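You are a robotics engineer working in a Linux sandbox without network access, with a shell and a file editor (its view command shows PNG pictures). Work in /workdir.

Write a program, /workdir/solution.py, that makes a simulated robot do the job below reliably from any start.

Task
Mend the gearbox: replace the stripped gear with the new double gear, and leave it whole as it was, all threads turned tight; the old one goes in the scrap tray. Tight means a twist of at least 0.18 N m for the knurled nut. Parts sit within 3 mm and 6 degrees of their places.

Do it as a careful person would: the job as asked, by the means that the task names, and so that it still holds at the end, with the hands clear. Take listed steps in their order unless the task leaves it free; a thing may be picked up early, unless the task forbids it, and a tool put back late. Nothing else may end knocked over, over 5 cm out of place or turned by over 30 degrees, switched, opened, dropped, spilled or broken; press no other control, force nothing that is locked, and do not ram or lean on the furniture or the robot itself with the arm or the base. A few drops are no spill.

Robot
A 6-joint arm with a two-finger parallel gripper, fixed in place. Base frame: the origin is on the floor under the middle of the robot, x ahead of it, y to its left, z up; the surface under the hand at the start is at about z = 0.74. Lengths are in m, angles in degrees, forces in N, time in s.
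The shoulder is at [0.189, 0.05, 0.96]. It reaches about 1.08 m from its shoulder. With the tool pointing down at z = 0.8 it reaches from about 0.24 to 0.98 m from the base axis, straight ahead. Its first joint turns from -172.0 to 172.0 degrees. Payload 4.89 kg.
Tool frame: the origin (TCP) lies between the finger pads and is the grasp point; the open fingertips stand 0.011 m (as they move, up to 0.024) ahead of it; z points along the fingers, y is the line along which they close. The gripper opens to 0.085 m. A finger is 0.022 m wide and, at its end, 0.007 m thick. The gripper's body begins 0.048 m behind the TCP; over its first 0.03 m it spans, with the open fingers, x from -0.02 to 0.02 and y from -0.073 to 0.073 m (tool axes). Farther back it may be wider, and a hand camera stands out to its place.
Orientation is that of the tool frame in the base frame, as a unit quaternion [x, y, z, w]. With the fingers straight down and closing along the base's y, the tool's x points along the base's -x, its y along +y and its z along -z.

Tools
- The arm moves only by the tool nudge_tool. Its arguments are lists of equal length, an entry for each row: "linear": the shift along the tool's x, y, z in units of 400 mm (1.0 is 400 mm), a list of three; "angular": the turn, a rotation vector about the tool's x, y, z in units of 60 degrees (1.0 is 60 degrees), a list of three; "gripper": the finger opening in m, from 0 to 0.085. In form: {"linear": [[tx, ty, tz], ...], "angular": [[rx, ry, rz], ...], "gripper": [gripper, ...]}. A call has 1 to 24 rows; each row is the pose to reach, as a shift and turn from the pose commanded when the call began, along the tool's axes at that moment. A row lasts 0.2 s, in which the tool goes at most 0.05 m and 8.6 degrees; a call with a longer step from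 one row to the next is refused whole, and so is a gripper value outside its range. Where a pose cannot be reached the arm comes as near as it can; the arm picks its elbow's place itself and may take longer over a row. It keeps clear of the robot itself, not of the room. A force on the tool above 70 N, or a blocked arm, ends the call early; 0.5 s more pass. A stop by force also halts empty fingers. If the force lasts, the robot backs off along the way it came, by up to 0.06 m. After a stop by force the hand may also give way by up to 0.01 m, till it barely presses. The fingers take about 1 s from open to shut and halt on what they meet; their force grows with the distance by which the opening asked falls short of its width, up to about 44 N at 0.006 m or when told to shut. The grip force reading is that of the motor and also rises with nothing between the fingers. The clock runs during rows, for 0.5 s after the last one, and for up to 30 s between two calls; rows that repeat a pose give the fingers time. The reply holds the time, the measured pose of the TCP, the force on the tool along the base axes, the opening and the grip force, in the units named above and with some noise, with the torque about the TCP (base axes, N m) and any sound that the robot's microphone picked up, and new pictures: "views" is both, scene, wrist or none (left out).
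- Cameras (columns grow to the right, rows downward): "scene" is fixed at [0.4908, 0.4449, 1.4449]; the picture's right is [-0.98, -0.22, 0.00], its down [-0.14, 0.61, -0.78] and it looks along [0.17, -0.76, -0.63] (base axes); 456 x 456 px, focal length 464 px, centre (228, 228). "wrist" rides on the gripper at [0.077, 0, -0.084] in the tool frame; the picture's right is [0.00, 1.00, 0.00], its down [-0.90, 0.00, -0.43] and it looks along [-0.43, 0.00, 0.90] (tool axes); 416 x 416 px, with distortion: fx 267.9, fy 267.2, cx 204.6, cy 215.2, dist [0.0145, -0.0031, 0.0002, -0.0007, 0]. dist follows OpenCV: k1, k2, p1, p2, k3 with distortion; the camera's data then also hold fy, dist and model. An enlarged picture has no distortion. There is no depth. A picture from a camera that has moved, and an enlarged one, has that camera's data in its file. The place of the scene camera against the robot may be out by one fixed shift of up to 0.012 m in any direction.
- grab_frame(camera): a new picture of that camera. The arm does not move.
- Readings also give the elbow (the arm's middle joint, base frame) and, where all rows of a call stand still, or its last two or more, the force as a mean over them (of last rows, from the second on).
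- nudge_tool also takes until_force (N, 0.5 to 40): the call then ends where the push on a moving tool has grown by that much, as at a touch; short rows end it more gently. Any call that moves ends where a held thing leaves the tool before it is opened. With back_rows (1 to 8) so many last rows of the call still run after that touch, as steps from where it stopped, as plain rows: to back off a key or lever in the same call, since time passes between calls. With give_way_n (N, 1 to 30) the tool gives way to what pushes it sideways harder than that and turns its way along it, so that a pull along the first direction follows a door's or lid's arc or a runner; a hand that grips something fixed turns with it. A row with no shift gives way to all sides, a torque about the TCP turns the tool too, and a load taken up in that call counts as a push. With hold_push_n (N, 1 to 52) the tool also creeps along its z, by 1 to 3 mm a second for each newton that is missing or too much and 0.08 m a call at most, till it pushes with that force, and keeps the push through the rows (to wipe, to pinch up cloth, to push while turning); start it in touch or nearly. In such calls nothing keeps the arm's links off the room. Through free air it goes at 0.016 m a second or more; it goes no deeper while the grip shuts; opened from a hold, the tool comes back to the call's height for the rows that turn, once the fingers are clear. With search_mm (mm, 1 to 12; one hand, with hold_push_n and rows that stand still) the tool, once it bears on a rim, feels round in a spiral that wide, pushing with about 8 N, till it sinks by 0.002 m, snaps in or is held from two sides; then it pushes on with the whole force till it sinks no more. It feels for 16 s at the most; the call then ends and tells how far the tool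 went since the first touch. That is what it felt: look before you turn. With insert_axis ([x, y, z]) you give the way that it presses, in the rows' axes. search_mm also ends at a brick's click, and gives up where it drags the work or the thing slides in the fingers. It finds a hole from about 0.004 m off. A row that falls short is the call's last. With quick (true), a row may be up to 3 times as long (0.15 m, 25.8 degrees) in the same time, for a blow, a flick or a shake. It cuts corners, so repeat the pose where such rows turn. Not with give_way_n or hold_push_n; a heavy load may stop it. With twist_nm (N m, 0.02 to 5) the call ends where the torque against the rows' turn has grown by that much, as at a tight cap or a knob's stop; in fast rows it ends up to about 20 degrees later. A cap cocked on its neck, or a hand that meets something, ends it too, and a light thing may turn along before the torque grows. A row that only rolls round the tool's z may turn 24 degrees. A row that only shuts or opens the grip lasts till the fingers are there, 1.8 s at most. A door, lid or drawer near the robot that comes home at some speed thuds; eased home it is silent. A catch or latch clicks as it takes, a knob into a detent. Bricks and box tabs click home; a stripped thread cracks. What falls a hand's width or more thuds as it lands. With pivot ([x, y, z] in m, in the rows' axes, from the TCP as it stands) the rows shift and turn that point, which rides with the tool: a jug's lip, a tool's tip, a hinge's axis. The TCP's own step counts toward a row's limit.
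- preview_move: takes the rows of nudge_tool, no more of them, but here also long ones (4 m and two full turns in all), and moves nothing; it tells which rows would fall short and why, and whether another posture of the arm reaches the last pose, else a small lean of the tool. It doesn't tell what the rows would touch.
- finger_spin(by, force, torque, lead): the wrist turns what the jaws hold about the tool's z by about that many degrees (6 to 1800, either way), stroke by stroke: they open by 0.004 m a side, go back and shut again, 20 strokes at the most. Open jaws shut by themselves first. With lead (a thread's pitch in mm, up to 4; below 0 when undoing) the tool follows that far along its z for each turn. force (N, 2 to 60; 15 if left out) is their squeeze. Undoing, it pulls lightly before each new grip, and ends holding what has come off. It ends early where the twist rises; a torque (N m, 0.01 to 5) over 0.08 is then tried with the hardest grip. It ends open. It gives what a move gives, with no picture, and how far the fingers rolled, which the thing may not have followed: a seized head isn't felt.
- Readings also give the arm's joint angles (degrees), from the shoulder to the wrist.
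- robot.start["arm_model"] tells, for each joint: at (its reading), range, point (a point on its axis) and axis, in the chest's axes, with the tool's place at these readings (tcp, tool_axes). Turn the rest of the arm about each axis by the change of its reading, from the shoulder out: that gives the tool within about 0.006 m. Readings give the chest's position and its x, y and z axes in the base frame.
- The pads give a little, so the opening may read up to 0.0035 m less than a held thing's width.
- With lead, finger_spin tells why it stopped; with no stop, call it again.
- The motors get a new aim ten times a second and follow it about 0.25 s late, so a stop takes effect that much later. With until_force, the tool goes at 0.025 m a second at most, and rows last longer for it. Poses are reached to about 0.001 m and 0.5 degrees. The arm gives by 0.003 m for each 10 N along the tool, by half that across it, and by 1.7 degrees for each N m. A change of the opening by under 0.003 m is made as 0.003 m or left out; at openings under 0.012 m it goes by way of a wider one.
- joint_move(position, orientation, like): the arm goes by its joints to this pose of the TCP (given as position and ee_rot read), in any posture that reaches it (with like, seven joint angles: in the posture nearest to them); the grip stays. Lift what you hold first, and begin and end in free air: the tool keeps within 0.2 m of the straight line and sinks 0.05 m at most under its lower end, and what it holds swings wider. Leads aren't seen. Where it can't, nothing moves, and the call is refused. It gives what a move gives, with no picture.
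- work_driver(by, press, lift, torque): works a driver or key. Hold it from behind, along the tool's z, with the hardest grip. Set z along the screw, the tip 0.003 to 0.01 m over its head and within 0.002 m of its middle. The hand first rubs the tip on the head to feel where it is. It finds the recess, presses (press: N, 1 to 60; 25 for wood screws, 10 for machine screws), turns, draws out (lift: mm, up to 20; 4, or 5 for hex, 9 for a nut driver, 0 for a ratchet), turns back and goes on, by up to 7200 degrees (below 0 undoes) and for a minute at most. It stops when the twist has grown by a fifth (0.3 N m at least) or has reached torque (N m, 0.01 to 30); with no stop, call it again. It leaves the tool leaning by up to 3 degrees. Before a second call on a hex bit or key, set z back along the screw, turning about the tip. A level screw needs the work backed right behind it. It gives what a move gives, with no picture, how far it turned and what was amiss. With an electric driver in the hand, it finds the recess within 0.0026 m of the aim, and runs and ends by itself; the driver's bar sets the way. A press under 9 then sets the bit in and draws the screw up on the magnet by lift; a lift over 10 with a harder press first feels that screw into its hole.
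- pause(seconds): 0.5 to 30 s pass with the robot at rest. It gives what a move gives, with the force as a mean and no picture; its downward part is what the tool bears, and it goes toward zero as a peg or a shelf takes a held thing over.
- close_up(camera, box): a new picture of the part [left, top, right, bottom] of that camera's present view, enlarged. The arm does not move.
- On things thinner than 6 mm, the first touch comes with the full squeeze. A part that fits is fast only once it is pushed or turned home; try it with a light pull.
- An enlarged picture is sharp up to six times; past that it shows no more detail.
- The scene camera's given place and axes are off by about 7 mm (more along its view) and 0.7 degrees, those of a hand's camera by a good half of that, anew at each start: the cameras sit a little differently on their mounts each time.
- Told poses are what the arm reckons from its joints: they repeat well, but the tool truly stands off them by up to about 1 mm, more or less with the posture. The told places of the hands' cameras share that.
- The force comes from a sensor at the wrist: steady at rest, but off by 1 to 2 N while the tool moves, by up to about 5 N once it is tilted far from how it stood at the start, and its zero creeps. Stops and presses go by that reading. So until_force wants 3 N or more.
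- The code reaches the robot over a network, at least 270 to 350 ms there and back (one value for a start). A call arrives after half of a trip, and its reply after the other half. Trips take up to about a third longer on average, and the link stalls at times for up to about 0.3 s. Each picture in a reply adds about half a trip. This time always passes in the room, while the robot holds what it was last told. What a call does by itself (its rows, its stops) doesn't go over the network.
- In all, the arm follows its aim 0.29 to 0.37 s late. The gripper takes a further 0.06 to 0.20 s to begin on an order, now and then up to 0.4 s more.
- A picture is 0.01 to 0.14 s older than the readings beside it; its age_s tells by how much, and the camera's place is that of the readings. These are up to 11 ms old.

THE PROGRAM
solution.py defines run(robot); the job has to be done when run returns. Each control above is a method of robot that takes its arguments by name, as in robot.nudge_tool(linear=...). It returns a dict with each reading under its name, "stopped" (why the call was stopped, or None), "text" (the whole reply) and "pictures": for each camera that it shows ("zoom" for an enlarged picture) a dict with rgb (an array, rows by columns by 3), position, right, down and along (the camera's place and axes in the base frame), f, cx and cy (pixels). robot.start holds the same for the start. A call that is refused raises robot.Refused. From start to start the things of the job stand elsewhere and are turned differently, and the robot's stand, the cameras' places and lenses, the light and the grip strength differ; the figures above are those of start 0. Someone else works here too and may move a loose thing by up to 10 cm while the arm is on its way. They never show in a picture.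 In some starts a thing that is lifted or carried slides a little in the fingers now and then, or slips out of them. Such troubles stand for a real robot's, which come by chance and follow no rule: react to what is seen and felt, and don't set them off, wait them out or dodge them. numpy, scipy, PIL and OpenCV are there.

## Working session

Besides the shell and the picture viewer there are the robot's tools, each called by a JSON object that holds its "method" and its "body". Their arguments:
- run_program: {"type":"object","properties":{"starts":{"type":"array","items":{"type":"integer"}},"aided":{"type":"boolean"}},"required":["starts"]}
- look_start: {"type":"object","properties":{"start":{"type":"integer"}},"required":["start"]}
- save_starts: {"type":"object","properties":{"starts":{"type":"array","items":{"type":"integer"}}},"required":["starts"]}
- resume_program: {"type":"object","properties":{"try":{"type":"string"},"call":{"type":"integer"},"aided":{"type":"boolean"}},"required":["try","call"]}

Start 0 reads:
t: 0.0
position: [0.4015, -0.5055, 1.0688]
ee_rot: [0.0, 1.0, 0.001, 0.0]
ft_force: [0.0, 0.0, 0.0]
torque: [0.0, 0.0, 0.0]
opening: 0.0851
grasp_force: 0.1
joint angles: [-68.7, 14.7, 0.0, 84.1, 98.8, 89.9, -68.7]
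elbow: [0.1062, -0.0979, 1.371]
chest position: [0.0001, -0.0001, 0.9599]
chest axes: [[1.0, 0.0004, 0.0], [-0.0004, 1.0, 0.0], [0.0, 0.0, 1.0]]
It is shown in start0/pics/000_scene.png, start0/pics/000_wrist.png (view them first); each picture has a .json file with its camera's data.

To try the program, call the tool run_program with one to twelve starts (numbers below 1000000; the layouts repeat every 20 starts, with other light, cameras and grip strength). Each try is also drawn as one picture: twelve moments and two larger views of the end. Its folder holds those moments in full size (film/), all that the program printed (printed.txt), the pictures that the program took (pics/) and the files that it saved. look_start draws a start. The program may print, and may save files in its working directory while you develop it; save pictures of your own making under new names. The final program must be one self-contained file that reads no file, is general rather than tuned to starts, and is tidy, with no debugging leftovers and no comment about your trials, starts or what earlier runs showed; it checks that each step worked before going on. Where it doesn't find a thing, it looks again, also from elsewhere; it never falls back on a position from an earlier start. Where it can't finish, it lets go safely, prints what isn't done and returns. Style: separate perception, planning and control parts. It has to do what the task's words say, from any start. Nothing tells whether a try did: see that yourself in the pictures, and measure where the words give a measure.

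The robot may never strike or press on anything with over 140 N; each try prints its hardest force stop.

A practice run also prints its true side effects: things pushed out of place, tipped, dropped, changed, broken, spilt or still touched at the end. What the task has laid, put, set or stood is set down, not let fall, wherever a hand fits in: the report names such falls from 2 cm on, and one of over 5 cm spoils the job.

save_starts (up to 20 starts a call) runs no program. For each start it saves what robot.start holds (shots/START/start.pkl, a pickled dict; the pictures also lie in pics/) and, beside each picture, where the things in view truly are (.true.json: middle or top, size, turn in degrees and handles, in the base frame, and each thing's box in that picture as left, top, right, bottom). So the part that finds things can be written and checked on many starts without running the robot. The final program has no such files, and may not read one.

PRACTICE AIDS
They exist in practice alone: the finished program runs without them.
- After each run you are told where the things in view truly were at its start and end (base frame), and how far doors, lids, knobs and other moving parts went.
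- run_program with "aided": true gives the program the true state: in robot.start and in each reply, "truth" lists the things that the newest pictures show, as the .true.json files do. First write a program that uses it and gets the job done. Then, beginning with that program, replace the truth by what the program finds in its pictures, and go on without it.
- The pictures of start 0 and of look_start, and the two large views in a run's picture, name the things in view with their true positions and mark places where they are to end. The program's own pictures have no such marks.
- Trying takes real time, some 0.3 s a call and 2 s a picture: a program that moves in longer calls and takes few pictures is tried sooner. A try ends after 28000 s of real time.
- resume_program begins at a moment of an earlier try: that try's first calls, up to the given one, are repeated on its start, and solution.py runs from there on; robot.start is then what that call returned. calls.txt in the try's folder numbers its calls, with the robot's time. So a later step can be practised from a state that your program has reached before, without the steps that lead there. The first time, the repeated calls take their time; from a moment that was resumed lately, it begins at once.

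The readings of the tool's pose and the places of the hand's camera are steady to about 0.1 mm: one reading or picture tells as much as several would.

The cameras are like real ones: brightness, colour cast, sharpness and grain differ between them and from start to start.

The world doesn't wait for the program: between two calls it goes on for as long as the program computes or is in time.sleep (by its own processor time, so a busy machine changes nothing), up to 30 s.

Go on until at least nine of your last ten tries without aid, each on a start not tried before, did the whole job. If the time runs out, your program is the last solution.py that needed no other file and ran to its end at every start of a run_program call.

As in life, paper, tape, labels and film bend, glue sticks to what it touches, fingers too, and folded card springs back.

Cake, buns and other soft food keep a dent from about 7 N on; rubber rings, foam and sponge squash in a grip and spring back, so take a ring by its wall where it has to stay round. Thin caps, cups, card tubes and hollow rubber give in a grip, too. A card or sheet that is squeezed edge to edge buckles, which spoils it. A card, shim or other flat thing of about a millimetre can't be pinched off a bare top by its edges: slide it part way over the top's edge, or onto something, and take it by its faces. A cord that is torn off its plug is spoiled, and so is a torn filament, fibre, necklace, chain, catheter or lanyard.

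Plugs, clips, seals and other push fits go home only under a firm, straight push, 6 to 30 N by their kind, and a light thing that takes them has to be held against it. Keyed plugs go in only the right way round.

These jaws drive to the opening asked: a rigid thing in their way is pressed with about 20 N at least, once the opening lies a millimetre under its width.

```bash
cd /workdir; ls -laR . | head -50; cat start0/pics/*.json; nproc; free -g; python3 -V; pip list 2>/dev/null
```

```text
.:
total 16
drwxr-xr-x  4 agent agent 4096 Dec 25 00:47 .
drwxr-xr-x 22 root  root  4096 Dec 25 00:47 ..
drwxr-xr-x  2 agent agent 4096 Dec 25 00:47 pics
drwxr-xr-x  3 agent agent 4096 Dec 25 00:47 start0

./pics:
total 8
drwxr-xr-x 2 agent agent 4096 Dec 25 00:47 .
drwxr-xr-x 4 agent agent 4096 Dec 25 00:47 ..

./start0:
total 12
drwxr-xr-x 3 agent agent 4096 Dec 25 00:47 .
drwxr-xr-x 4 agent agent 4096 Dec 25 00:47 ..
drwxr-xr-x 2 agent agent 4096 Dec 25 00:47 pics

./start0/pics:
total 556
drwxr-xr-x 2 agent agent   4096 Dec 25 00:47 .
drwxr-xr-x 3 agent agent   4096 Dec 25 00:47 ..
-rw-r--r-- 1 agent agent    199 Jan  1  1970 000_scene.json
-rw-r--r-- 1 agent agent 299141 Jan  1  1970 000_scene.png
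-rw-r--r-- 1 agent agent    274 Jan  1  1970 000_wrist.json
-rw-r--r-- 1 agent agent 246726 Jan  1  1970 000_wrist.png
{"position": [0.4908, 0.4449, 1.4449], "right": [-0.9761, -0.2172, 0.0], "down": [-0.1363, 0.6125, -0.7787], "along": [0.1691, -0.7601, -0.6274], "f": 464.4, "cx": 228.0, "cy": 228.0, "age_s": 0.111}{"position": [0.3247, -0.5049, 1.1534], "right": [0.0004, 1.0, 0.0014], "down": [0.9028, -0.0009, 0.4302], "along": [0.4302, 0.001, -0.9028], "f": 267.9, "cx": 204.6, "cy": 215.2, "fy": 267.2, "dist": [0.0145, -0.0031, 0.0002, -0.0007, 0], "model": "radial", "age_s": 0.082}2
               total        used        free      shared  buff/cache   available
Mem:               3           0           3           0           0           3
Swap:              0           0           0
Python 3.13.15
```

View /workdir/start0/pics/000_scene.png

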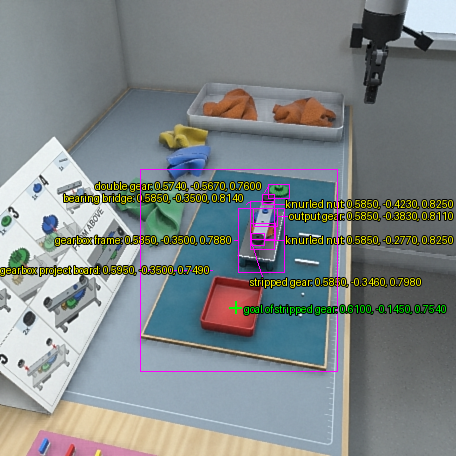

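View /workdir/start0/pics/000_wrist.png

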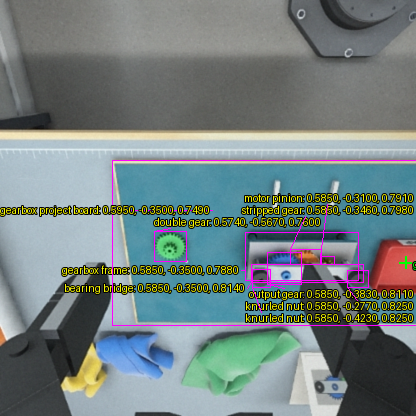

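{"method": "save_starts", "body": {"starts": [0,1,2,3,4,5,6,7,8,9,10,11,12,13,14,15,16,17,18,19]}}

```text
shots/0: start.pkl, pics/000_scene.true.json, pics/000_wrist.true.json
shots/1: start.pkl, pics/000_scene.true.json, pics/000_wrist.true.json
shots/2: start.pkl, pics/000_scene.true.json, pics/000_wrist.true.json
shots/3: start.pkl, pics/000_scene.true.json, pics/000_wrist.true.json
shots/4: start.pkl, pics/000_scene.true.json, pics/000_wrist.true.json
shots/5: start.pkl, pics/000_scene.true.json, pics/000_wrist.true.json
shots/6: start.pkl, pics/000_scene.true.json, pics/000_wrist.true.json
shots/7: start.pkl, pics/000_scene.true.json, pics/000_wrist.true.json
shots/8: start.pkl, pics/000_scene.true.json, pics/000_wrist.true.json
shots/9: start.pkl, pics/000_scene.true.json, pics/000_wrist.true.json
shots/10: start.pkl, pics/000_scene.true.json, pics/000_wrist.true.json
shots/11: start.pkl, pics/000_scene.true.json, pics/000_wrist.true.json
shots/12: start.pkl, pics/000_scene.true.json, pics/000_wrist.true.json
shots/13: start.pkl, pics/000_scene.true.json, pics/000_wrist.true.json
shots/14: start.pkl, pics/000_scene.true.json, pics/000_wrist.true.json
shots/15: start.pkl, pics/000_scene.true.json, pics/000_wrist.true.json
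shots/16: start.pkl, pics/000_scene.true.json, pics/000_wrist.true.json
shots/17: start.pkl, pics/000_scene.true.json, pics/000_wrist.true.json
shots/18: start.pkl, pics/000_scene.true.json, pics/000_wrist.true.json
shots/19: start.pkl, pics/000_scene.true.json, pics/000_wrist.true.json
```

```bash
cd /workdir; ls -R shots | head -40; cat shots/0/pics/*.true.json; python3 -c "
import pickle
d=pickle.load(open('shots/0/start.pkl','rb'))
for k,v in d.items():
    if k!='pictures': print(k,':',v)
print({k:{a:(b if a!='rgb' else b.shape) for a,b in v.items()} for k,v in d['pictures'].items()})
"; python3 -c "import cv2,scipy,numpy;print(cv2.__version__,scipy.__version__,numpy.__version__)"
```

```text
shots:
0
1
10
11
12
13
14
15
16
17
18
19
2
3
4
5
6
7
8
9

shots/0:
pics
start.pkl

shots/0/pics:
000_scene.json
000_scene.png
000_scene.true.json
000_wrist.json
000_wrist.png
000_wrist.true.json

shots/1:
pics
start.pkl

shots/1/pics:
000_scene.json
{"time_s": 0.0, "things": [{"name": "double gear", "centre": [0.574, -0.567, 0.76], "size": [0.055, 0.056, 0.02], "yaw": 171.0, "tilt": 0, "foot_top_z": [0.75, 0.77], "box": [268, 184, 289, 198]}, {"name": "output gear", "centre": [0.585, -0.383, 0.811], "size": [0.055, 0.056, 0.026], "yaw": -90.0, "tilt": 0, "foot_top_z": [0.798, 0.824], "box": [253, 208, 277, 226]}, {"name": "bearing bridge", "centre": [0.585, -0.35, 0.814], "size": [0.168, 0.028, 0.008], "yaw": -90.0, "tilt": 0, "foot_top_z": [0.81, 0.818], "box": [250, 201, 274, 249]}, {"name": "knurled nut", "centre": [0.585, -0.277, 0.825], "size": [0.026, 0.026, 0.014], "yaw": -90.0, "tilt": 0, "foot_top_z": [0.818, 0.832], "box": [251, 233, 264, 245]}, {"name": "knurled nut", "centre": [0.585, -0.423, 0.825], "size": [0.026, 0.026, 0.014], "yaw": -90.0, "tilt": 0, "foot_top_z":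 [0.818, 0.832], "box": [262, 194, 274, 204]}, {"name": "stripped gear", "centre": [0.585, -0.346, 0.798], "size": [0.055, 0.056, 0.02], "yaw": -90.0, "tilt": 0, "foot_top_z": [0.788, 0.808], "box": [250, 223, 275, 239]}, {"name": "scrap tray", "top": [0.61, -0.145, 0.754], "size": [0.114, 0.094], "yaw": -90.0}, {"name": "gearbox frame", "centre": [0.585, -0.35, 0.788], "size": [0.172, 0.076, 0.076], "yaw": -90.0, "tilt": 0, "foot_top_z": [0.75, 0.826], "box": [238, 208, 284, 272]}, {"name": "motor pinion", "centre": [0.585, -0.31, 0.791], "moves": "turns", "axis": [0.0, 0.0, 1.0], "pivot": [0.585, -0.31, 0.785], "now": 0.0, "shut_open": [0.0, 360.0]}, {"name": "gearbox project board", "centre": [0.595, -0.35, 0.749], "size": [0.6, 0.34, 0.019], "yaw": -90.0, "tilt": 0, "foot_top_z": [0.74, 0.759], "box": [140, 169, 337, 371]}]}{"time_s": 0.0, "things": [{"name": "double gear", "centre": [0.574, -0.567, 0.76], "size": [0.055, 0.056, 0.02], "yaw": 171.0, "tilt": 0, "foot_top_z": [0.75, 0.77], "box": [154, 231, 186, 261]}, {"name": "output gear", "centre": [0.585, -0.383, 0.811], "size": [0.055, 0.056, 0.026], "yaw": -90.0, "tilt": 0, "foot_top_z": [0.798, 0.824], "box": [267, 252, 301, 284]}, {"name": "bearing bridge", "centre": [0.585, -0.35, 0.814], "size": [0.168, 0.028, 0.008], "yaw": -90.0, "tilt": 0, "foot_top_z": [0.81, 0.818], "box": [251, 264, 363, 282]}, {"name": "knurled nut", "centre": [0.585, -0.277, 0.825], "size": [0.026, 0.026, 0.014], "yaw": -90.0, "tilt": 0, "foot_top_z": [0.818, 0.832], "box": [347, 270, 368, 287]}, {"name": "knurled nut", "centre": [0.585, -0.423, 0.825], "size": [0.026, 0.026, 0.014], "yaw": -90.0, "tilt": 0, "foot_top_z": [0.818, 0.832], "box": [252, 269, 270, 287]}, {"name": "stripped gear", "centre": [0.585, -0.346, 0.798], "size":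 [0.055, 0.056, 0.02], "yaw": -90.0, "tilt": 0, "foot_top_z": [0.788, 0.808], "box": [290, 249, 321, 264]}, {"name": "scrap tray", "top": [0.61, -0.145, 0.754], "size": [0.114, 0.094], "yaw": -90.0}, {"name": "gearbox frame", "centre": [0.585, -0.35, 0.788], "size": [0.172, 0.076, 0.076], "yaw": -90.0, "tilt": 0, "foot_top_z": [0.75, 0.826], "box": [245, 232, 358, 280]}, {"name": "motor pinion", "centre": [0.585, -0.31, 0.791], "moves": "turns", "axis": [0.0, 0.0, 1.0], "pivot": [0.585, -0.31, 0.785], "now": 0.0, "shut_open": [0.0, 360.0], "box": [320, 256, 334, 264]}, {"name": "gearbox project board", "centre": [0.595, -0.35, 0.749], "size": [0.6, 0.34, 0.019], "yaw": -90.0, "tilt": 0, "foot_top_z": [0.74, 0.759], "box": [112, 160, 421, 325]}]}stopped : None
text : t: 0.0
position: [0.4015, -0.5055, 1.0688]
ee_rot: [0.0, 1.0, 0.001, 0.0]
ft_force: [0.0, 0.0, 0.0]
torque: [0.0, 0.0, 0.0]
opening: 0.0851
grasp_force: 0.1
joint angles: [-68.7, 14.7, 0.0, 84.1, 98.8, 89.9, -68.7]
elbow: [0.1062, -0.0979, 1.371]
chest position: [0.0001, -0.0001, 0.9599]
chest axes: [[1.0, 0.0004, 0.0], [-0.0004, 1.0, 0.0], [0.0, 0.0, 1.0]]
t : 0.0
position : [0.4015, -0.5055, 1.0688]
ee_rot : [0.0, 1.0, 0.001, 0.0]
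ft_force : [0.0, 0.0, 0.0]
torque : [0.0, 0.0, 0.0]
opening : 0.0851
grasp_force : 0.1
joint angles : [-68.7, 14.7, 0.0, 84.1, 98.8, 89.9, -68.7]
elbow : [0.1062, -0.0979, 1.371]
chest position : [0.0001, -0.0001, 0.9599]
chest axes : [[1.0, 0.0004, 0.0], [-0.0004, 1.0, 0.0], [0.0, 0.0, 1.0]]
arm_model : {'at': [-68.69, 14.72, 0.0, 84.09, 98.76, 89.95, -68.67], 'range': [[-170.0, 170.0], [-95.0, 112.0], [0.0, 0.0], [2.0, 164.0], [-66.0, 273.0], [-170.0, 170.0], [-175.0, 175.0]], 'point': [[0.06, 0.0, 0.0], [0.1886, 0.0501, 0.0], [0.1886, 0.0501, 0.0], [0.1058, -0.0981, 0.4111], [0.2465, -0.459, 0.351], [0.3649, -0.4128, 0.351], [0.4012, -0.5059, 0.2509]], 'axis': [[0.0, 0.0, 1.0], [0.9316, 0.3634, 0.0], [0.0, 0.0, 0.0], [0.9316, 0.3634, 0.0], [-0.9316, -0.3634, 0.0], [-0.3634, 0.9316, 0.0008], [0.0005, 0.0011, -1.0]], 'slides': [False, False, False, False, False, False, False], 'tcp': [0.4013, -0.5057, 0.1089], 'tool_axes': [[-1.0, 0.0005, -0.0005], [0.0005, 1.0, 0.0011], [0.0005, 0.0011, -1.0]]}
{'scene': {'position': array([0.4908, 0.4449, 1.4449]), 'right': array([-0.9761, -0.2172,  0.    ]), 'down': array([-0.1363,  0.6125, -0.7787]), 'along': array([ 0.1691, -0.7601, -0.6274]), 'f': 464.4, 'cx': 228.0, 'cy': 228.0, 'age_s': 0.111, 'rgb': (456, 456, 3)}, 'wrist': {'position': array([ 0.3247, -0.5049,  1.1534]), 'right': array([4.0e-04, 1.0e+00, 1.4e-03]), 'down': array([ 9.028e-01, -9.000e-04,  4.302e-01]), 'along': array([ 0.4302,  0.001 , -0.9028]), 'f': 267.9, 'cx': 204.6, 'cy': 215.2, 'fy': 267.2, 'dist': array([ 0.0145, -0.0031,  0.0002, -0.0007,  0.    ]), 'model': 'radial', 'age_s': 0.082, 'rgb': (416, 416, 3)}}
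4.12.0 1.16.1 2.3.5
```

```bash
cd /workdir; mkdir -p dev; cat > dev/ov.py <<'E'
import pickle, json, numpy as np, cv2
ims=[];ims2=[]
for s in range(20):
    d=pickle.load(open(f'shots/{s}/start.pkl','rb'))
    t={}
    for c in ('scene','wrist'):
        for th in json.load(open(f'shots/{s}/pics/000_{c}.true.json'))['things']:
            t[(th['name'],tuple(th.get('centre',th.get('top'))))]=th
    print('==',s,d['position'],d['ee_rot'],d['chest position'],d['joint angles'], d['pictures']['scene']['position'])
    print('   ',' | '.join(f"{k[0][:12]} {k[1]} {th.get('yaw')}" for k,th in t.items() if k[0] in('double gear','gearbox frame','scrap tray','stripped gear','output gear')))
    print('   ',set(k[0] for k in t)-{'double gear','gearbox frame','scrap tray','stripped gear','output gear','bearing bridge','knurled nut','motor pinion','gearbox project board'}, [th['size'] for k,th in t.items() if k[0] in('double gear','gearbox frame')])
    ims.append(d['pictures']['scene']['rgb']);ims2.append(d['pictures']['wrist']['rgb'])
def grid(ims,n):
    return np.vstack([np.hstack(ims[i:i+n]) for i in range(0,len(ims),n)])
cv2.imwrite('dev/scenes.png',grid(ims,5)[...,::-1]);cv2.imwrite('dev/wrists.png',grid(ims2,5)[...,::-1])
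E
python3 dev/ov.py
```

```text
== 0 [0.4015, -0.5055, 1.0688] [0.0, 1.0, 0.001, 0.0] [0.0001, -0.0001, 0.9599] [-68.7, 14.7, 0.0, 84.1, 98.8, 89.9, -68.7] [0.4908 0.4449 1.4449]
    double gear (0.574, -0.567, 0.76) 171.0 | output gear (0.585, -0.383, 0.811) -90.0 | stripped gea (0.585, -0.346, 0.798) -90.0 | scrap tray (0.61, -0.145, 0.754) -90.0 | gearbox fram (0.585, -0.35, 0.788) -90.0
    set() [[0.055, 0.056, 0.02], [0.172, 0.076, 0.076]]
== 1 [0.0447, -0.5011, 1.1167] [0.0, 1.0, 0.0, 0.0] [0.0002, -0.0001, 0.96] [-107.3, -1.1, 0.0, 94.9, 93.9, 90.0, -107.3] [-0.1268 -1.0145  1.5164]
    double gear (0.458, -0.804, 0.76) -54.0 | output gear (0.435, -0.583, 0.811) -90.0 | stripped gea (0.435, -0.546, 0.798) -90.0 | scrap tray (0.46, -0.345, 0.754) -90.0
    set() [[0.055, 0.056, 0.02]]
== 2 [0.5487, -0.2299, 1.0238] [-0.001, 1.0, 0.0, 0.0] [-0.0, 0.0001, 0.9599] [-39.6, 6.6, 0.0, 100.7, 107.3, 90.0, -39.6] [ 0.2592 -1.034   1.4305]
    double gear (0.683, -0.711, 0.76) -56.0 | output gear (0.635, -0.533, 0.811) -90.0 | stripped gea (0.635, -0.496, 0.798) -90.0 | scrap tray (0.66, -0.295, 0.754) -90.0 | scrap tray (0.66, -0.295, 0.763) -90.0 | gearbox fram (0.635, -0.5, 0.788) -90.0
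    {'fuse', 'gearbox leaflet', 'control knob'} [[0.055, 0.056, 0.02], [0.172, 0.076, 0.076]]
== 3 [0.5241, 0.0439, 1.0689] [0.0, 1.0, 0.0, 0.0] [-0.0002, -0.0002, 0.9599] [-11.3, -5.2, 0.0, 105.8, 100.6, 90.0, -11.3] [ 0.1365 -0.7844  1.3745]
    double gear (0.724, -0.556, 0.76) -151.0 | output gear (0.635, -0.433, 0.811) -90.0 | stripped gea (0.635, -0.396, 0.798) -90.0 | scrap tray (0.66, -0.195, 0.754) -90.0 | scrap tray (0.66, -0.195, 0.763) -90.0
    {'fuse', 'control knob', 'relay'} [[0.055, 0.056, 0.02]]
== 4 [0.1507, -0.5619, 1.1027] [-0.001, 1.0, -0.001, 0.0] [-0.0001, 0.0, 0.9599] [-94.5, 8.5, 0.0, 86.8, 95.3, 90.0, -94.5] [ 0.2336 -1.0102  1.5586]
    double gear (0.63, -0.648, 0.76) 14.0 | output gear (0.635, -0.433, 0.811) -90.0 | stripped gea (0.635, -0.396, 0.798) -90.0 | scrap tray (0.66, -0.195, 0.754) -90.0
    set() [[0.055, 0.056, 0.02]]
== 5 [0.095, -0.5809, 1.0872] [-0.001, 1.0, -0.001, -0.001] [-0.0, -0.0, 0.9599] [-99.9, 10.4, 0.0, 86.7, 97.3, 90.0, -99.9] [ 0.023  -0.9525  1.6389]
    double gear (0.55, -0.819, 0.76) -90.0 | output gear (0.535, -0.583, 0.811) -90.0 | stripped gea (0.535, -0.546, 0.798) -90.0 | scrap tray (0.49, -0.388, 0.754) 95.0
    set() [[0.055, 0.056, 0.02]]
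== 6 [0.2763, -0.5322, 1.0111] [-0.001, 1.0, 0.0, 0.0] [0.0001, 0.0, 0.96] [-81.4, 11.7, 0.0, 96.6, 108.3, 90.0, -81.5] [0.4541 0.3257 1.3837]
    double gear (0.622, -0.724, 0.76) -80.0 | output gear (0.635, -0.583, 0.811) -90.0 | stripped gea (0.635, -0.546, 0.798) -90.0 | scrap tray (0.66, -0.345, 0.754) -90.0 | gearbox fram (0.635, -0.55, 0.788) -90.0
    set() [[0.055, 0.056, 0.02], [0.172, 0.076, 0.076]]
== 7 [0.4354, -0.1617, 1.0436] [-0.001, 1.0, -0.001, 0.0] [0.0001, 0.0, 0.9599] [-42.4, -13.0, 0.0, 116.1, 103.1, 90.0, -42.5] [ 0.1053 -0.9772  1.5846]
    double gear (0.451, -0.777, 0.76) 12.0 | output gear (0.435, -0.533, 0.811) -90.0 | stripped gea (0.435, -0.496, 0.798) -90.0 | scrap tray (0.46, -0.295, 0.754) -90.0 | scrap tray (0.46, -0.295, 0.763) -90.0 | gearbox fram (0.435, -0.5, 0.788) -90.0
    {'fuse', 'gearbox leaflet', 'control knob', 'relay'} [[0.055, 0.056, 0.02], [0.172, 0.076, 0.076]]
== 8 [0.0799, -0.463, 1.0604] [0.0, 1.0, 0.0, 0.0] [-0.0001, 0.0001, 0.96] [-104.3, -5.4, 0.0, 107.2, 101.9, 90.0, -104.3] [ 0.1541 -1.1687  1.5305]
    double gear (0.715, -0.778, 0.76) -22.0 | output gear (0.635, -0.583, 0.811) -90.0 | stripped gea (0.635, -0.546, 0.798) -90.0 | scrap tray (0.614, -0.385, 0.754) 84.0
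    set() [[0.055, 0.056, 0.02]]
== 9 [0.4361, -0.2527, 1.0969] [-0.001, 1.0, 0.0, 0.001] [0.0, 0.0001, 0.9602] [-51.1, -7.7, 0.0, 103.9, 96.2, 89.9, -51.3] [-0.0718 -1.1689  1.7762]
    double gear (0.387, -0.708, 0.76) -33.0 | output gear (0.435, -0.533, 0.811) -90.0 | stripped gea (0.435, -0.496, 0.798) -90.0 | scrap tray (0.46, -0.295, 0.754) -90.0 | scrap tray (0.46, -0.295, 0.763) -90.0 | gearbox fram (0.435, -0.5, 0.788) -90.0
    {'gearbox leaflet'} [[0.055, 0.056, 0.02], [0.172, 0.076, 0.076]]
== 10 [0.1598, -0.5453, 1.0501] [0.0, 1.0, 0.0, 0.0] [-0.0, 0.0001, 0.96] [-93.7, 7.6, 0.0, 95.5, 103.1, 90.0, -93.7] [ 0.0312 -0.8646  1.4386]
    double gear (0.6, -0.542, 0.76) 99.0 | output gear (0.535, -0.383, 0.811) -90.0 | stripped gea (0.535, -0.346, 0.798) -90.0 | scrap tray (0.56, -0.145, 0.754) -90.0
    set() [[0.055, 0.056, 0.02]]
== 11 [0.1397, -0.4494, 1.0666] [0.0, 1.0, 0.0, 0.0] [-0.0, 0.0001, 0.9599] [-97.0, -6.6, 0.0, 107.4, 100.8, 90.0, -97.0] [ 0.0908 -1.0268  1.4853]
    double gear (0.692, -0.683, 0.76) 82.0 | output gear (0.585, -0.533, 0.811) -90.0 | stripped gea (0.585, -0.496, 0.798) -90.0 | scrap tray (0.61, -0.295, 0.754) -90.0
    set() [[0.055, 0.056, 0.02]]
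== 12 [0.5746, -0.282, 1.1118] [0.0, 1.0, 0.0, 0.0] [0.0001, -0.0001, 0.9599] [-42.0, 10.8, 0.0, 82.6, 93.5, 90.0, -42.0] [ 0.2688 -0.9392  1.4641]
    double gear (0.573, -0.6, 0.76) -71.0 | output gear (0.635, -0.433, 0.811) -90.0 | stripped gea (0.635, -0.396, 0.798) -90.0 | scrap tray (0.66, -0.195, 0.754) -90.0 | gearbox fram (0.635, -0.4, 0.788) -90.0 | scrap tray (0.66, -0.195, 0.763) -90.0
    set() [[0.055, 0.056, 0.02], [0.172, 0.076, 0.076]]
== 13 [0.2035, -0.4833, 1.0862] [-0.001, 1.0, -0.001, 0.001] [0.0, -0.0002, 0.9601] [-88.9, -0.3, 0.0, 98.6, 98.4, 89.9, -89.0] [ 0.3474 -0.876   1.6708]
    double gear (0.555, -0.647, 0.761) 3.0 | output gear (0.635, -0.483, 0.811) -90.0 | stripped gea (0.635, -0.446, 0.798) -90.0 | scrap tray (0.66, -0.245, 0.754) -90.0
    set() [[0.055, 0.056, 0.02]]
== 14 [0.3714, -0.5056, 1.0207] [0.0, 1.0, 0.0, 0.0] [0.0, -0.0, 0.96] [-71.4, 13.9, 0.0, 92.4, 106.3, 90.0, -71.4] [0.3349 0.3235 1.5628]
    double gear (0.497, -0.517, 0.76) -29.0 | output gear (0.535, -0.383, 0.811) -90.0 | stripped gea (0.535, -0.346, 0.798) -90.0 | scrap tray (0.56, -0.145, 0.754) -90.0 | gearbox fram (0.535, -0.35, 0.788) -90.0
    set() [[0.055, 0.056, 0.02], [0.172, 0.076, 0.076]]
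== 15 [0.5488, 0.1124, 1.0188] [0.0, 1.0, 0.0, 0.0] [-0.0001, -0.0002, 0.96] [-2.6, 1.6, 0.0, 106.9, 108.4, 90.0, -2.6] [ 0.2656 -0.8309  1.9055]
    double gear (0.609, -0.543, 0.76) 66.0 | output gear (0.585, -0.433, 0.811) -90.0 | stripped gea (0.585, -0.396, 0.798) -90.0 | scrap tray (0.572, -0.233, 0.754) -11.0 | scrap tray (0.572, -0.233, 0.763) -11.0
    {'fuse', 'control knob', 'relay'} [[0.055, 0.056, 0.02]]
== 16 [0.493, -0.0809, 1.0613] [-0.002, 1.0, -0.001, 0.0] [-0.0001, 0.0, 0.9602] [-28.3, -8.8, 0.0, 110.0, 101.3, 90.0, -28.4] [ 0.3104 -0.7945  1.5583]
    double gear (0.678, -0.579, 0.76) -108.0 | output gear (0.585, -0.483, 0.811) -90.0 | stripped gea (0.585, -0.446, 0.798) -90.0 | scrap tray (0.61, -0.245, 0.754) -90.0 | scrap tray (0.61, -0.245, 0.763) -90.0
    {'fuse', 'control knob'} [[0.055, 0.056, 0.02]]
== 17 [0.3405, -0.2937, 1.0574] [-0.001, 1.0, 0.0, 0.0] [-0.0001, -0.0002, 0.96] [-65.6, -13.9, 0.0, 114.6, 100.8, 90.0, -65.7] [ 0.0936 -1.0616  1.8471]
    double gear (0.533, -0.642, 0.76) 95.0 | output gear (0.485, -0.433, 0.811) -90.0 | stripped gea (0.485, -0.396, 0.798) -90.0 | scrap tray (0.51, -0.195, 0.754) -90.0 | gearbox fram (0.485, -0.4, 0.788) -90.0 | scrap tray (0.51, -0.195, 0.763) -90.0
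    set() [[0.055, 0.056, 0.02], [0.172, 0.076, 0.076]]
== 18 [0.1043, -0.5945, 1.0107] [0.0, 1.0, 0.001, -0.001] [-0.0001, 0.0001, 0.9598] [-98.7, 14.6, 0.0, 92.9, 107.5, 90.1, -98.7] [ 0.1334 -0.7891  1.6158]
    double gear (0.475, -0.572, 0.76) 103.0 | output gear (0.485, -0.433, 0.811) -90.0 | stripped gea (0.485, -0.396, 0.798) -90.0 | scrap tray (0.51, -0.195, 0.754) -90.0
    set() [[0.055, 0.056, 0.02]]
== 19 [0.2602, -0.527, 1.0702] [0.0, 1.0, 0.0, 0.0] [-0.0, 0.0, 0.96] [-83.0, 8.3, 0.0, 91.7, 100.0, 90.0, -83.0] [-0.1653 -1.229   1.607 ]
    double gear (0.554, -0.694, 0.76) 123.0 | output gear (0.435, -0.583, 0.811) -90.0 | stripped gea (0.435, -0.546, 0.798) -90.0 | scrap tray (0.46, -0.345, 0.754) -90.0 | gearbox fram (0.435, -0.55, 0.788) -90.0 | scrap tray (0.46, -0.345, 0.763) -90.0
    set() [[0.055, 0.056, 0.02], [0.172, 0.076, 0.076]]
```

View /workdir/dev/scenes.png

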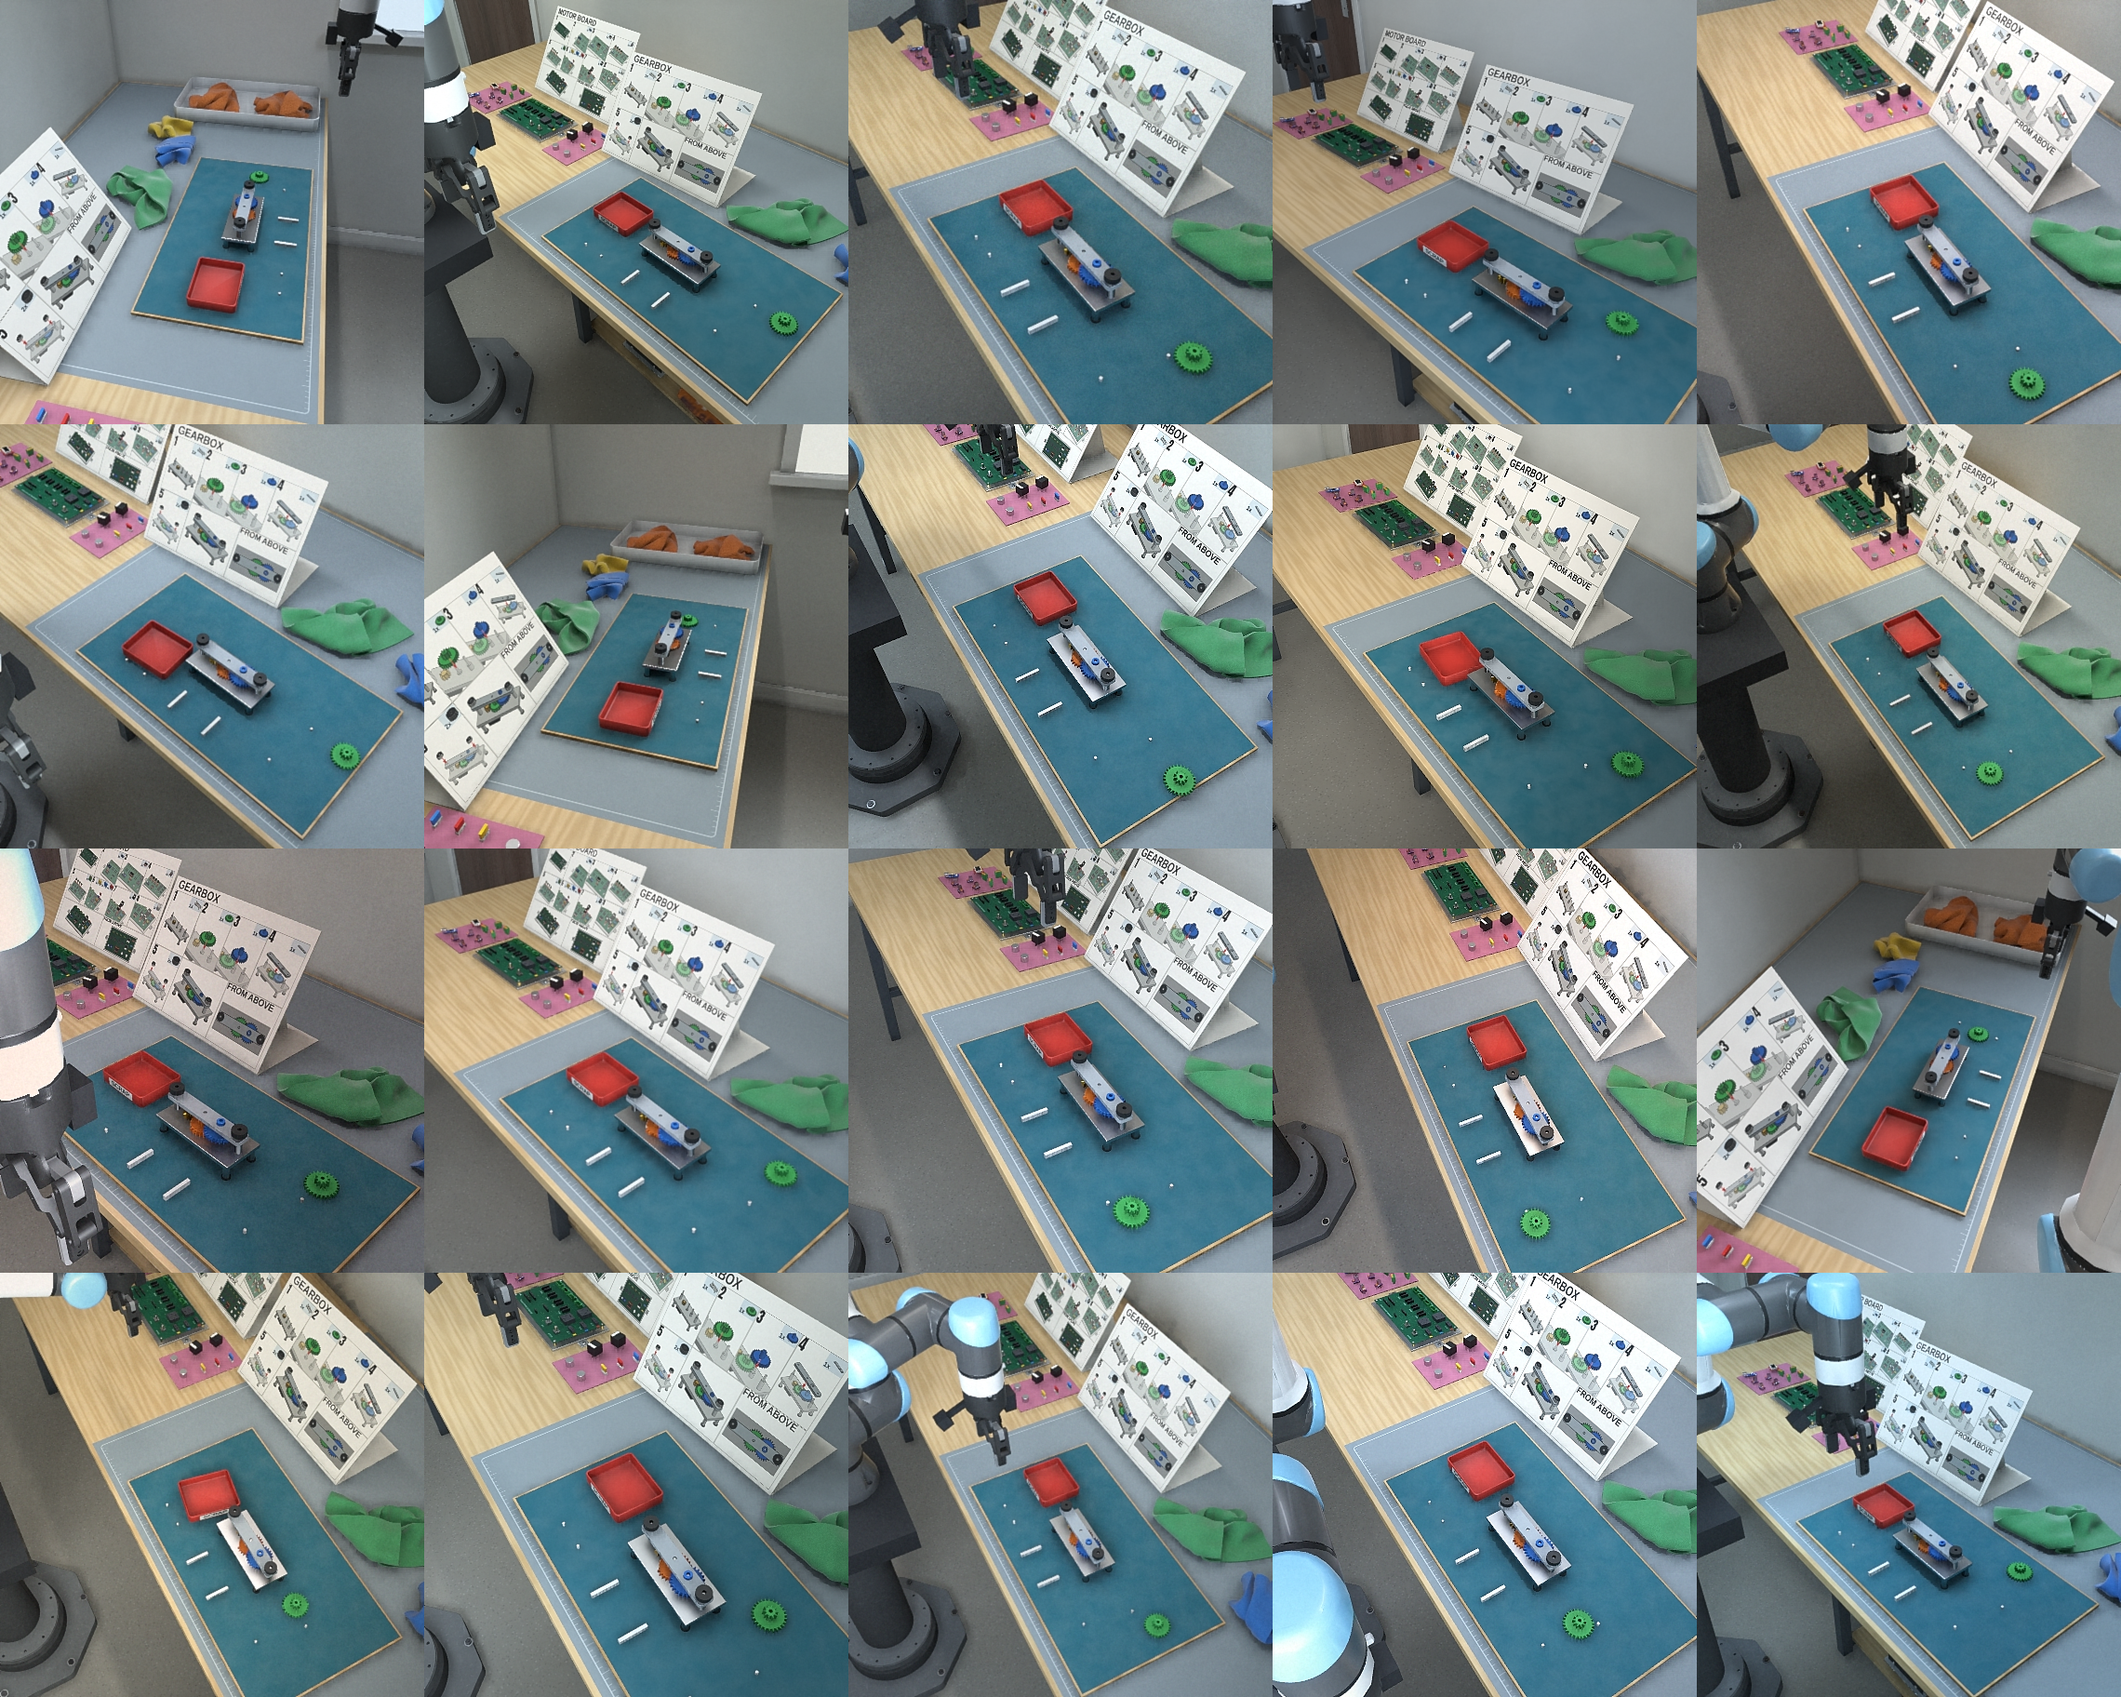

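View /workdir/dev/wrists.png

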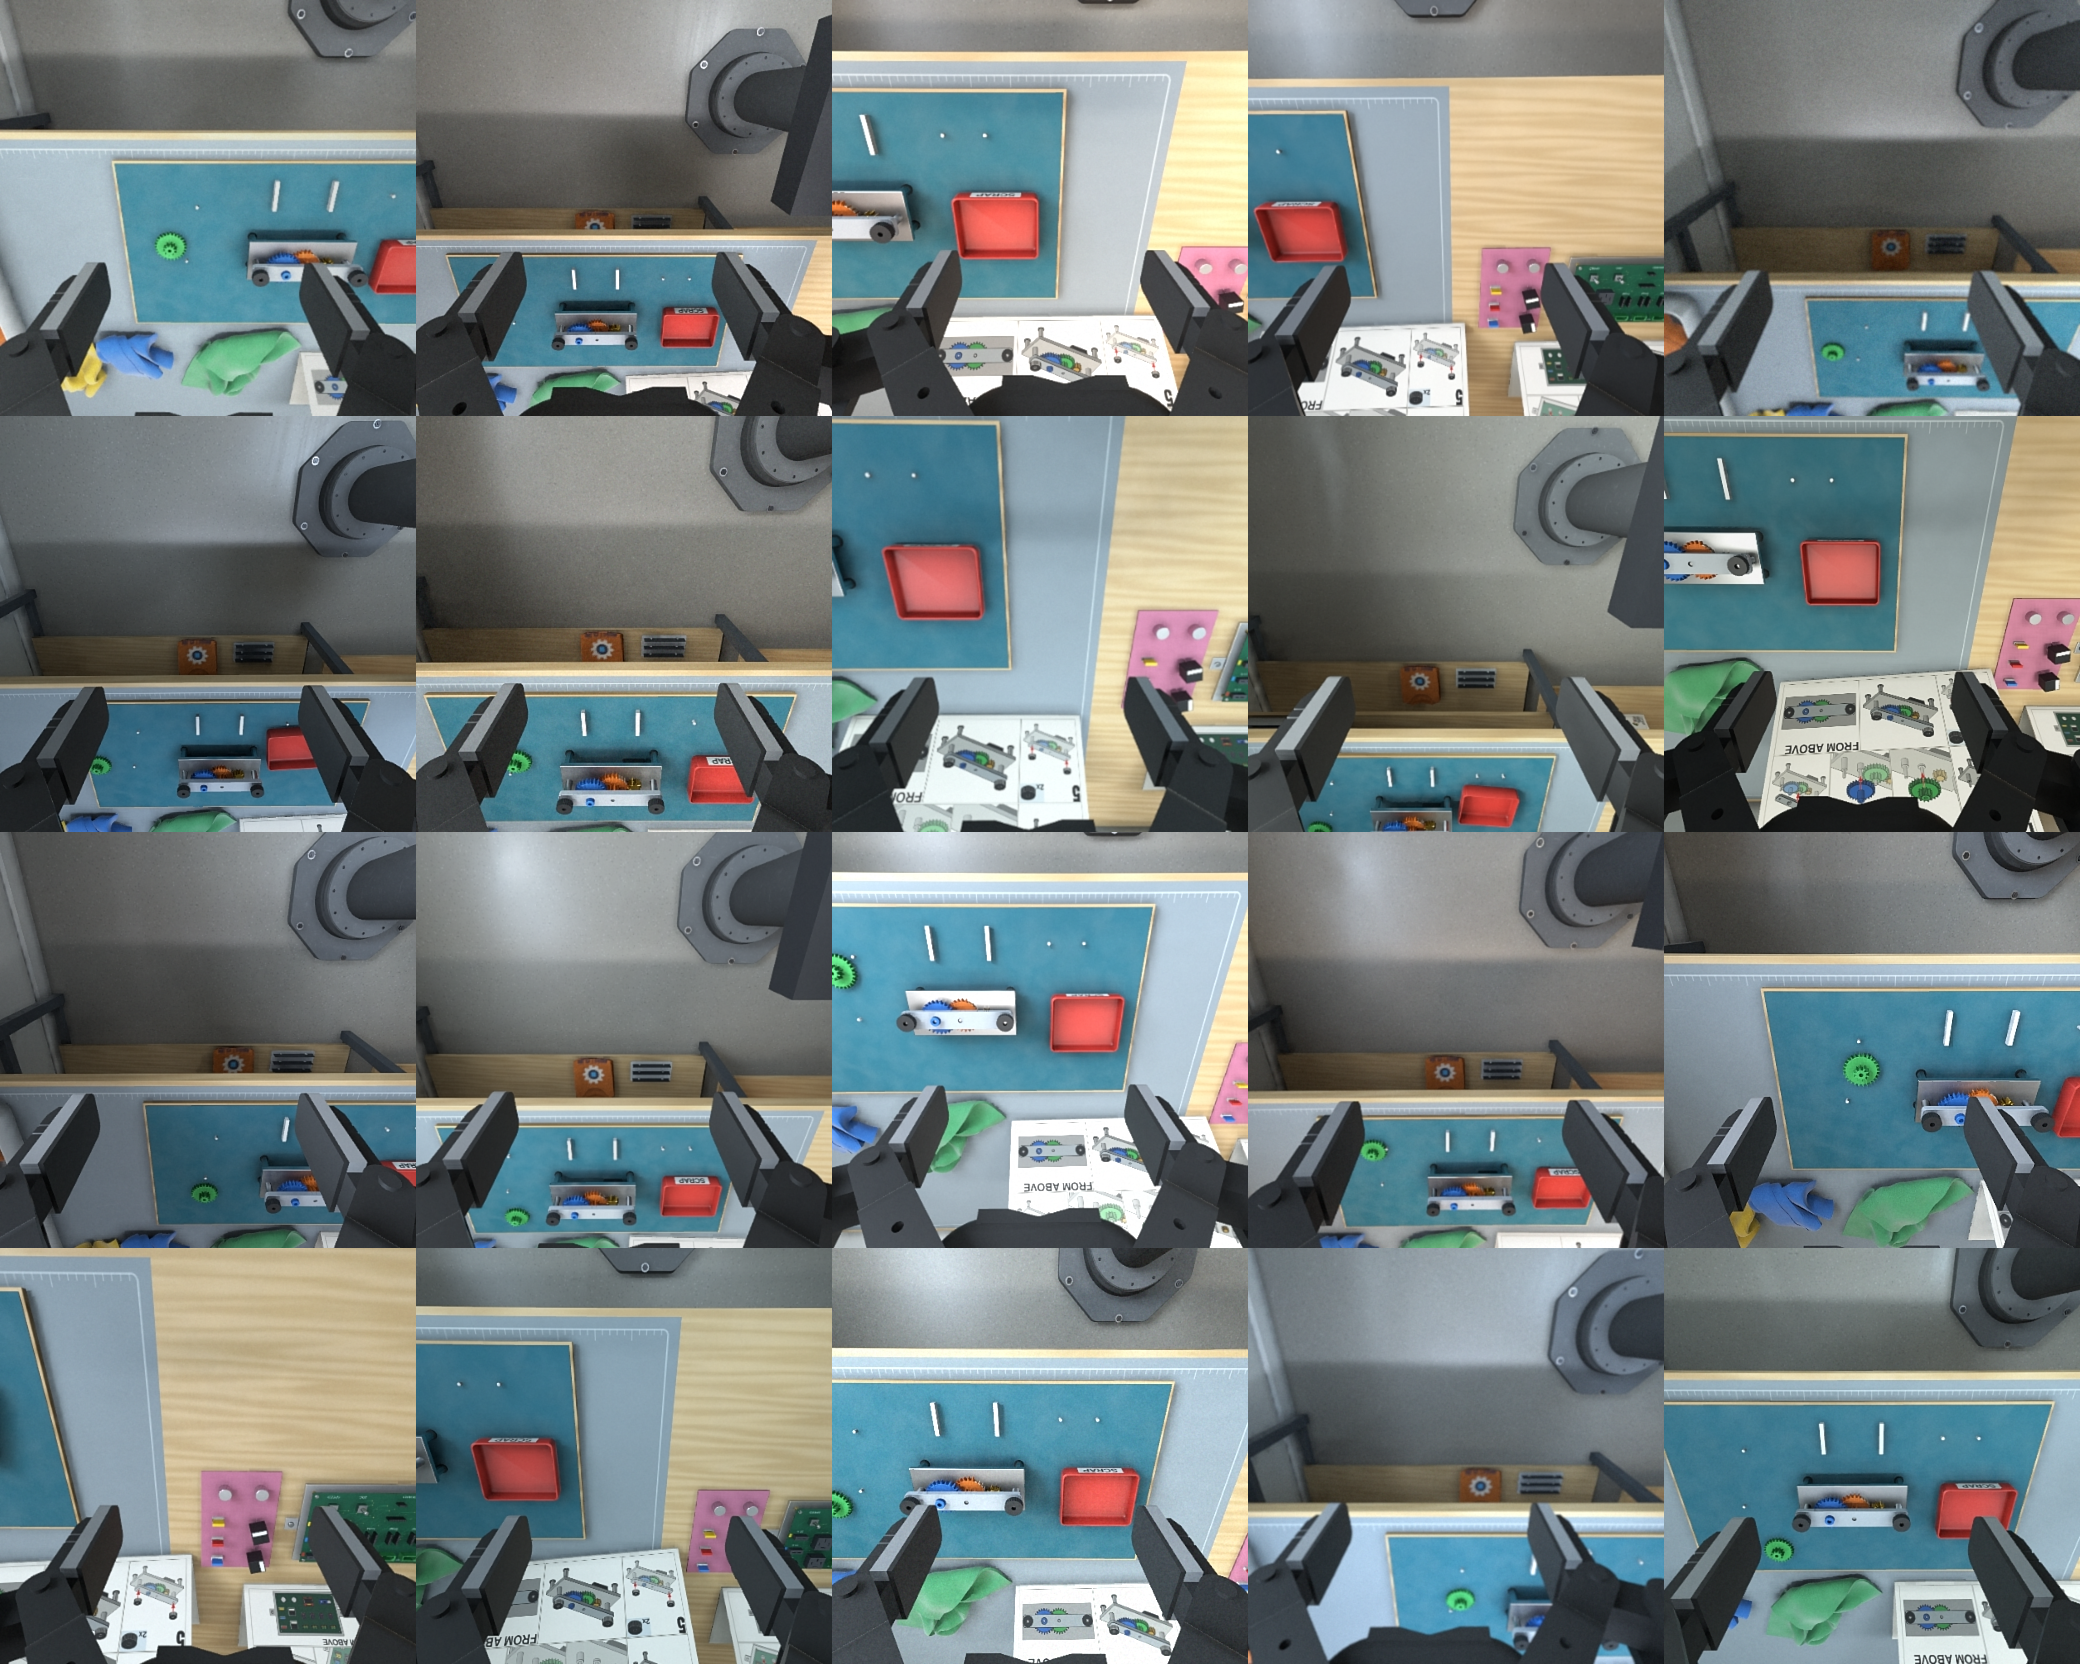

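```bash
cd /workdir; cat > dev/base.py <<'E'
import numpy as np, cv2
from scipy.spatial.transform import Rotation as Rot

def down(yaw=0.0):
    """fingers down; yaw 0: closing along base y, camera on the robot's side"""
    return Rot.from_euler('z', yaw, degrees=True) * Rot.from_quat([0,1,0,0])

class Arm:
    def __init__(s, robot):
        s.r=robot; s.last=robot.start
        s.p=np.array(robot.start['position'],float); s.R=Rot.from_quat(robot.start['ee_rot']); s.g=robot.start['opening']
        s.g=min(s.g,0.085)
    def sync(s):
        s.p=np.array(s.last['position'],float); s.R=Rot.from_quat(s.last['ee_rot'])
    def go(s,p=None,R=None,g=None,step=0.04,astep=8.0,hold=1,**kw):
        p=s.p if p is None else np.array(p,float); R=s.R if R is None else R; g=s.g if g is None else g
        while True:
            d=s.R.inv().apply(p-s.p); rv=(s.R.inv()*R).as_rotvec(degrees=True)
            n=max(1,int(np.ceil(max(np.linalg.norm(d)/step,np.linalg.norm(rv)/astep))))
            m=min(n,24-hold)
            fr=[(i+1)/n for i in range(m)]+[m/n]*hold
            k=dict(kw) if m==n else {a:b for a,b in kw.items() if a!='views'}
            s.last=s.r.nudge_tool(linear=[list(d*f/0.4) for f in fr],angular=[list(rv*f/60) for f in fr],gripper=[g]*len(fr),**k)
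            s.p=s.p+s.R.apply(d*fr[-1]); s.R=s.R*Rot.from_rotvec(rv*fr[-1],degrees=True); s.g=g
            if s.last['stopped']:
                s.sync(); return s.last
            if m==n: return s.last
E
cat dev/base.py > solution.py; cat >> solution.py <<'E'

def run(robot):
    a=Arm(robot)
    print(robot.start.keys())
    c=np.array([0.635,-0.5,0.81])
    def zoom(cam,pt,half):
        v=robot.grab_frame(camera=cam)['pictures'][cam]
        d=np.array(pt)-v['position']
        u=v['cx']+v['f']*d@v['right']/(d@v['along']); w=v['cy']+v['f']*d@v['down']/(d@v['along'])
        r=robot.close_up(camera=cam,box=[int(u-half),int(w-half),int(u+half),int(w+half)])
        print(r['text']); print({k:(x if k!='rgb' else x.shape) for k,x in r['pictures']['zoom'].items()})
    r=robot.close_up(camera='scene',box=[220,0,440,220]); print(r['text'])
    zoom('scene',c,60)
    r=a.go(c+[0,0,0.10],down(0),views='wrist'); print(r['text'],a.p)
    zoom('wrist',c,130)
    r=a.go(c+[-0.05,0,0.04],down(0),views='wrist'); print(r['text'],a.p)
    zoom('wrist',c,130)
    r=a.go(c+[-0.1,0,0.04],down(0)*Rot.from_euler('y',-35,degrees=True),views='wrist'); print(r['text'],a.p)
    zoom('wrist',c,100)
    r=a.go(c+[0.0,0.2,0.15],down(0)*Rot.from_euler('y',-25,degrees=True),views='wrist'); print(r['text'],a.p)
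E
```

```text
(no output)
```

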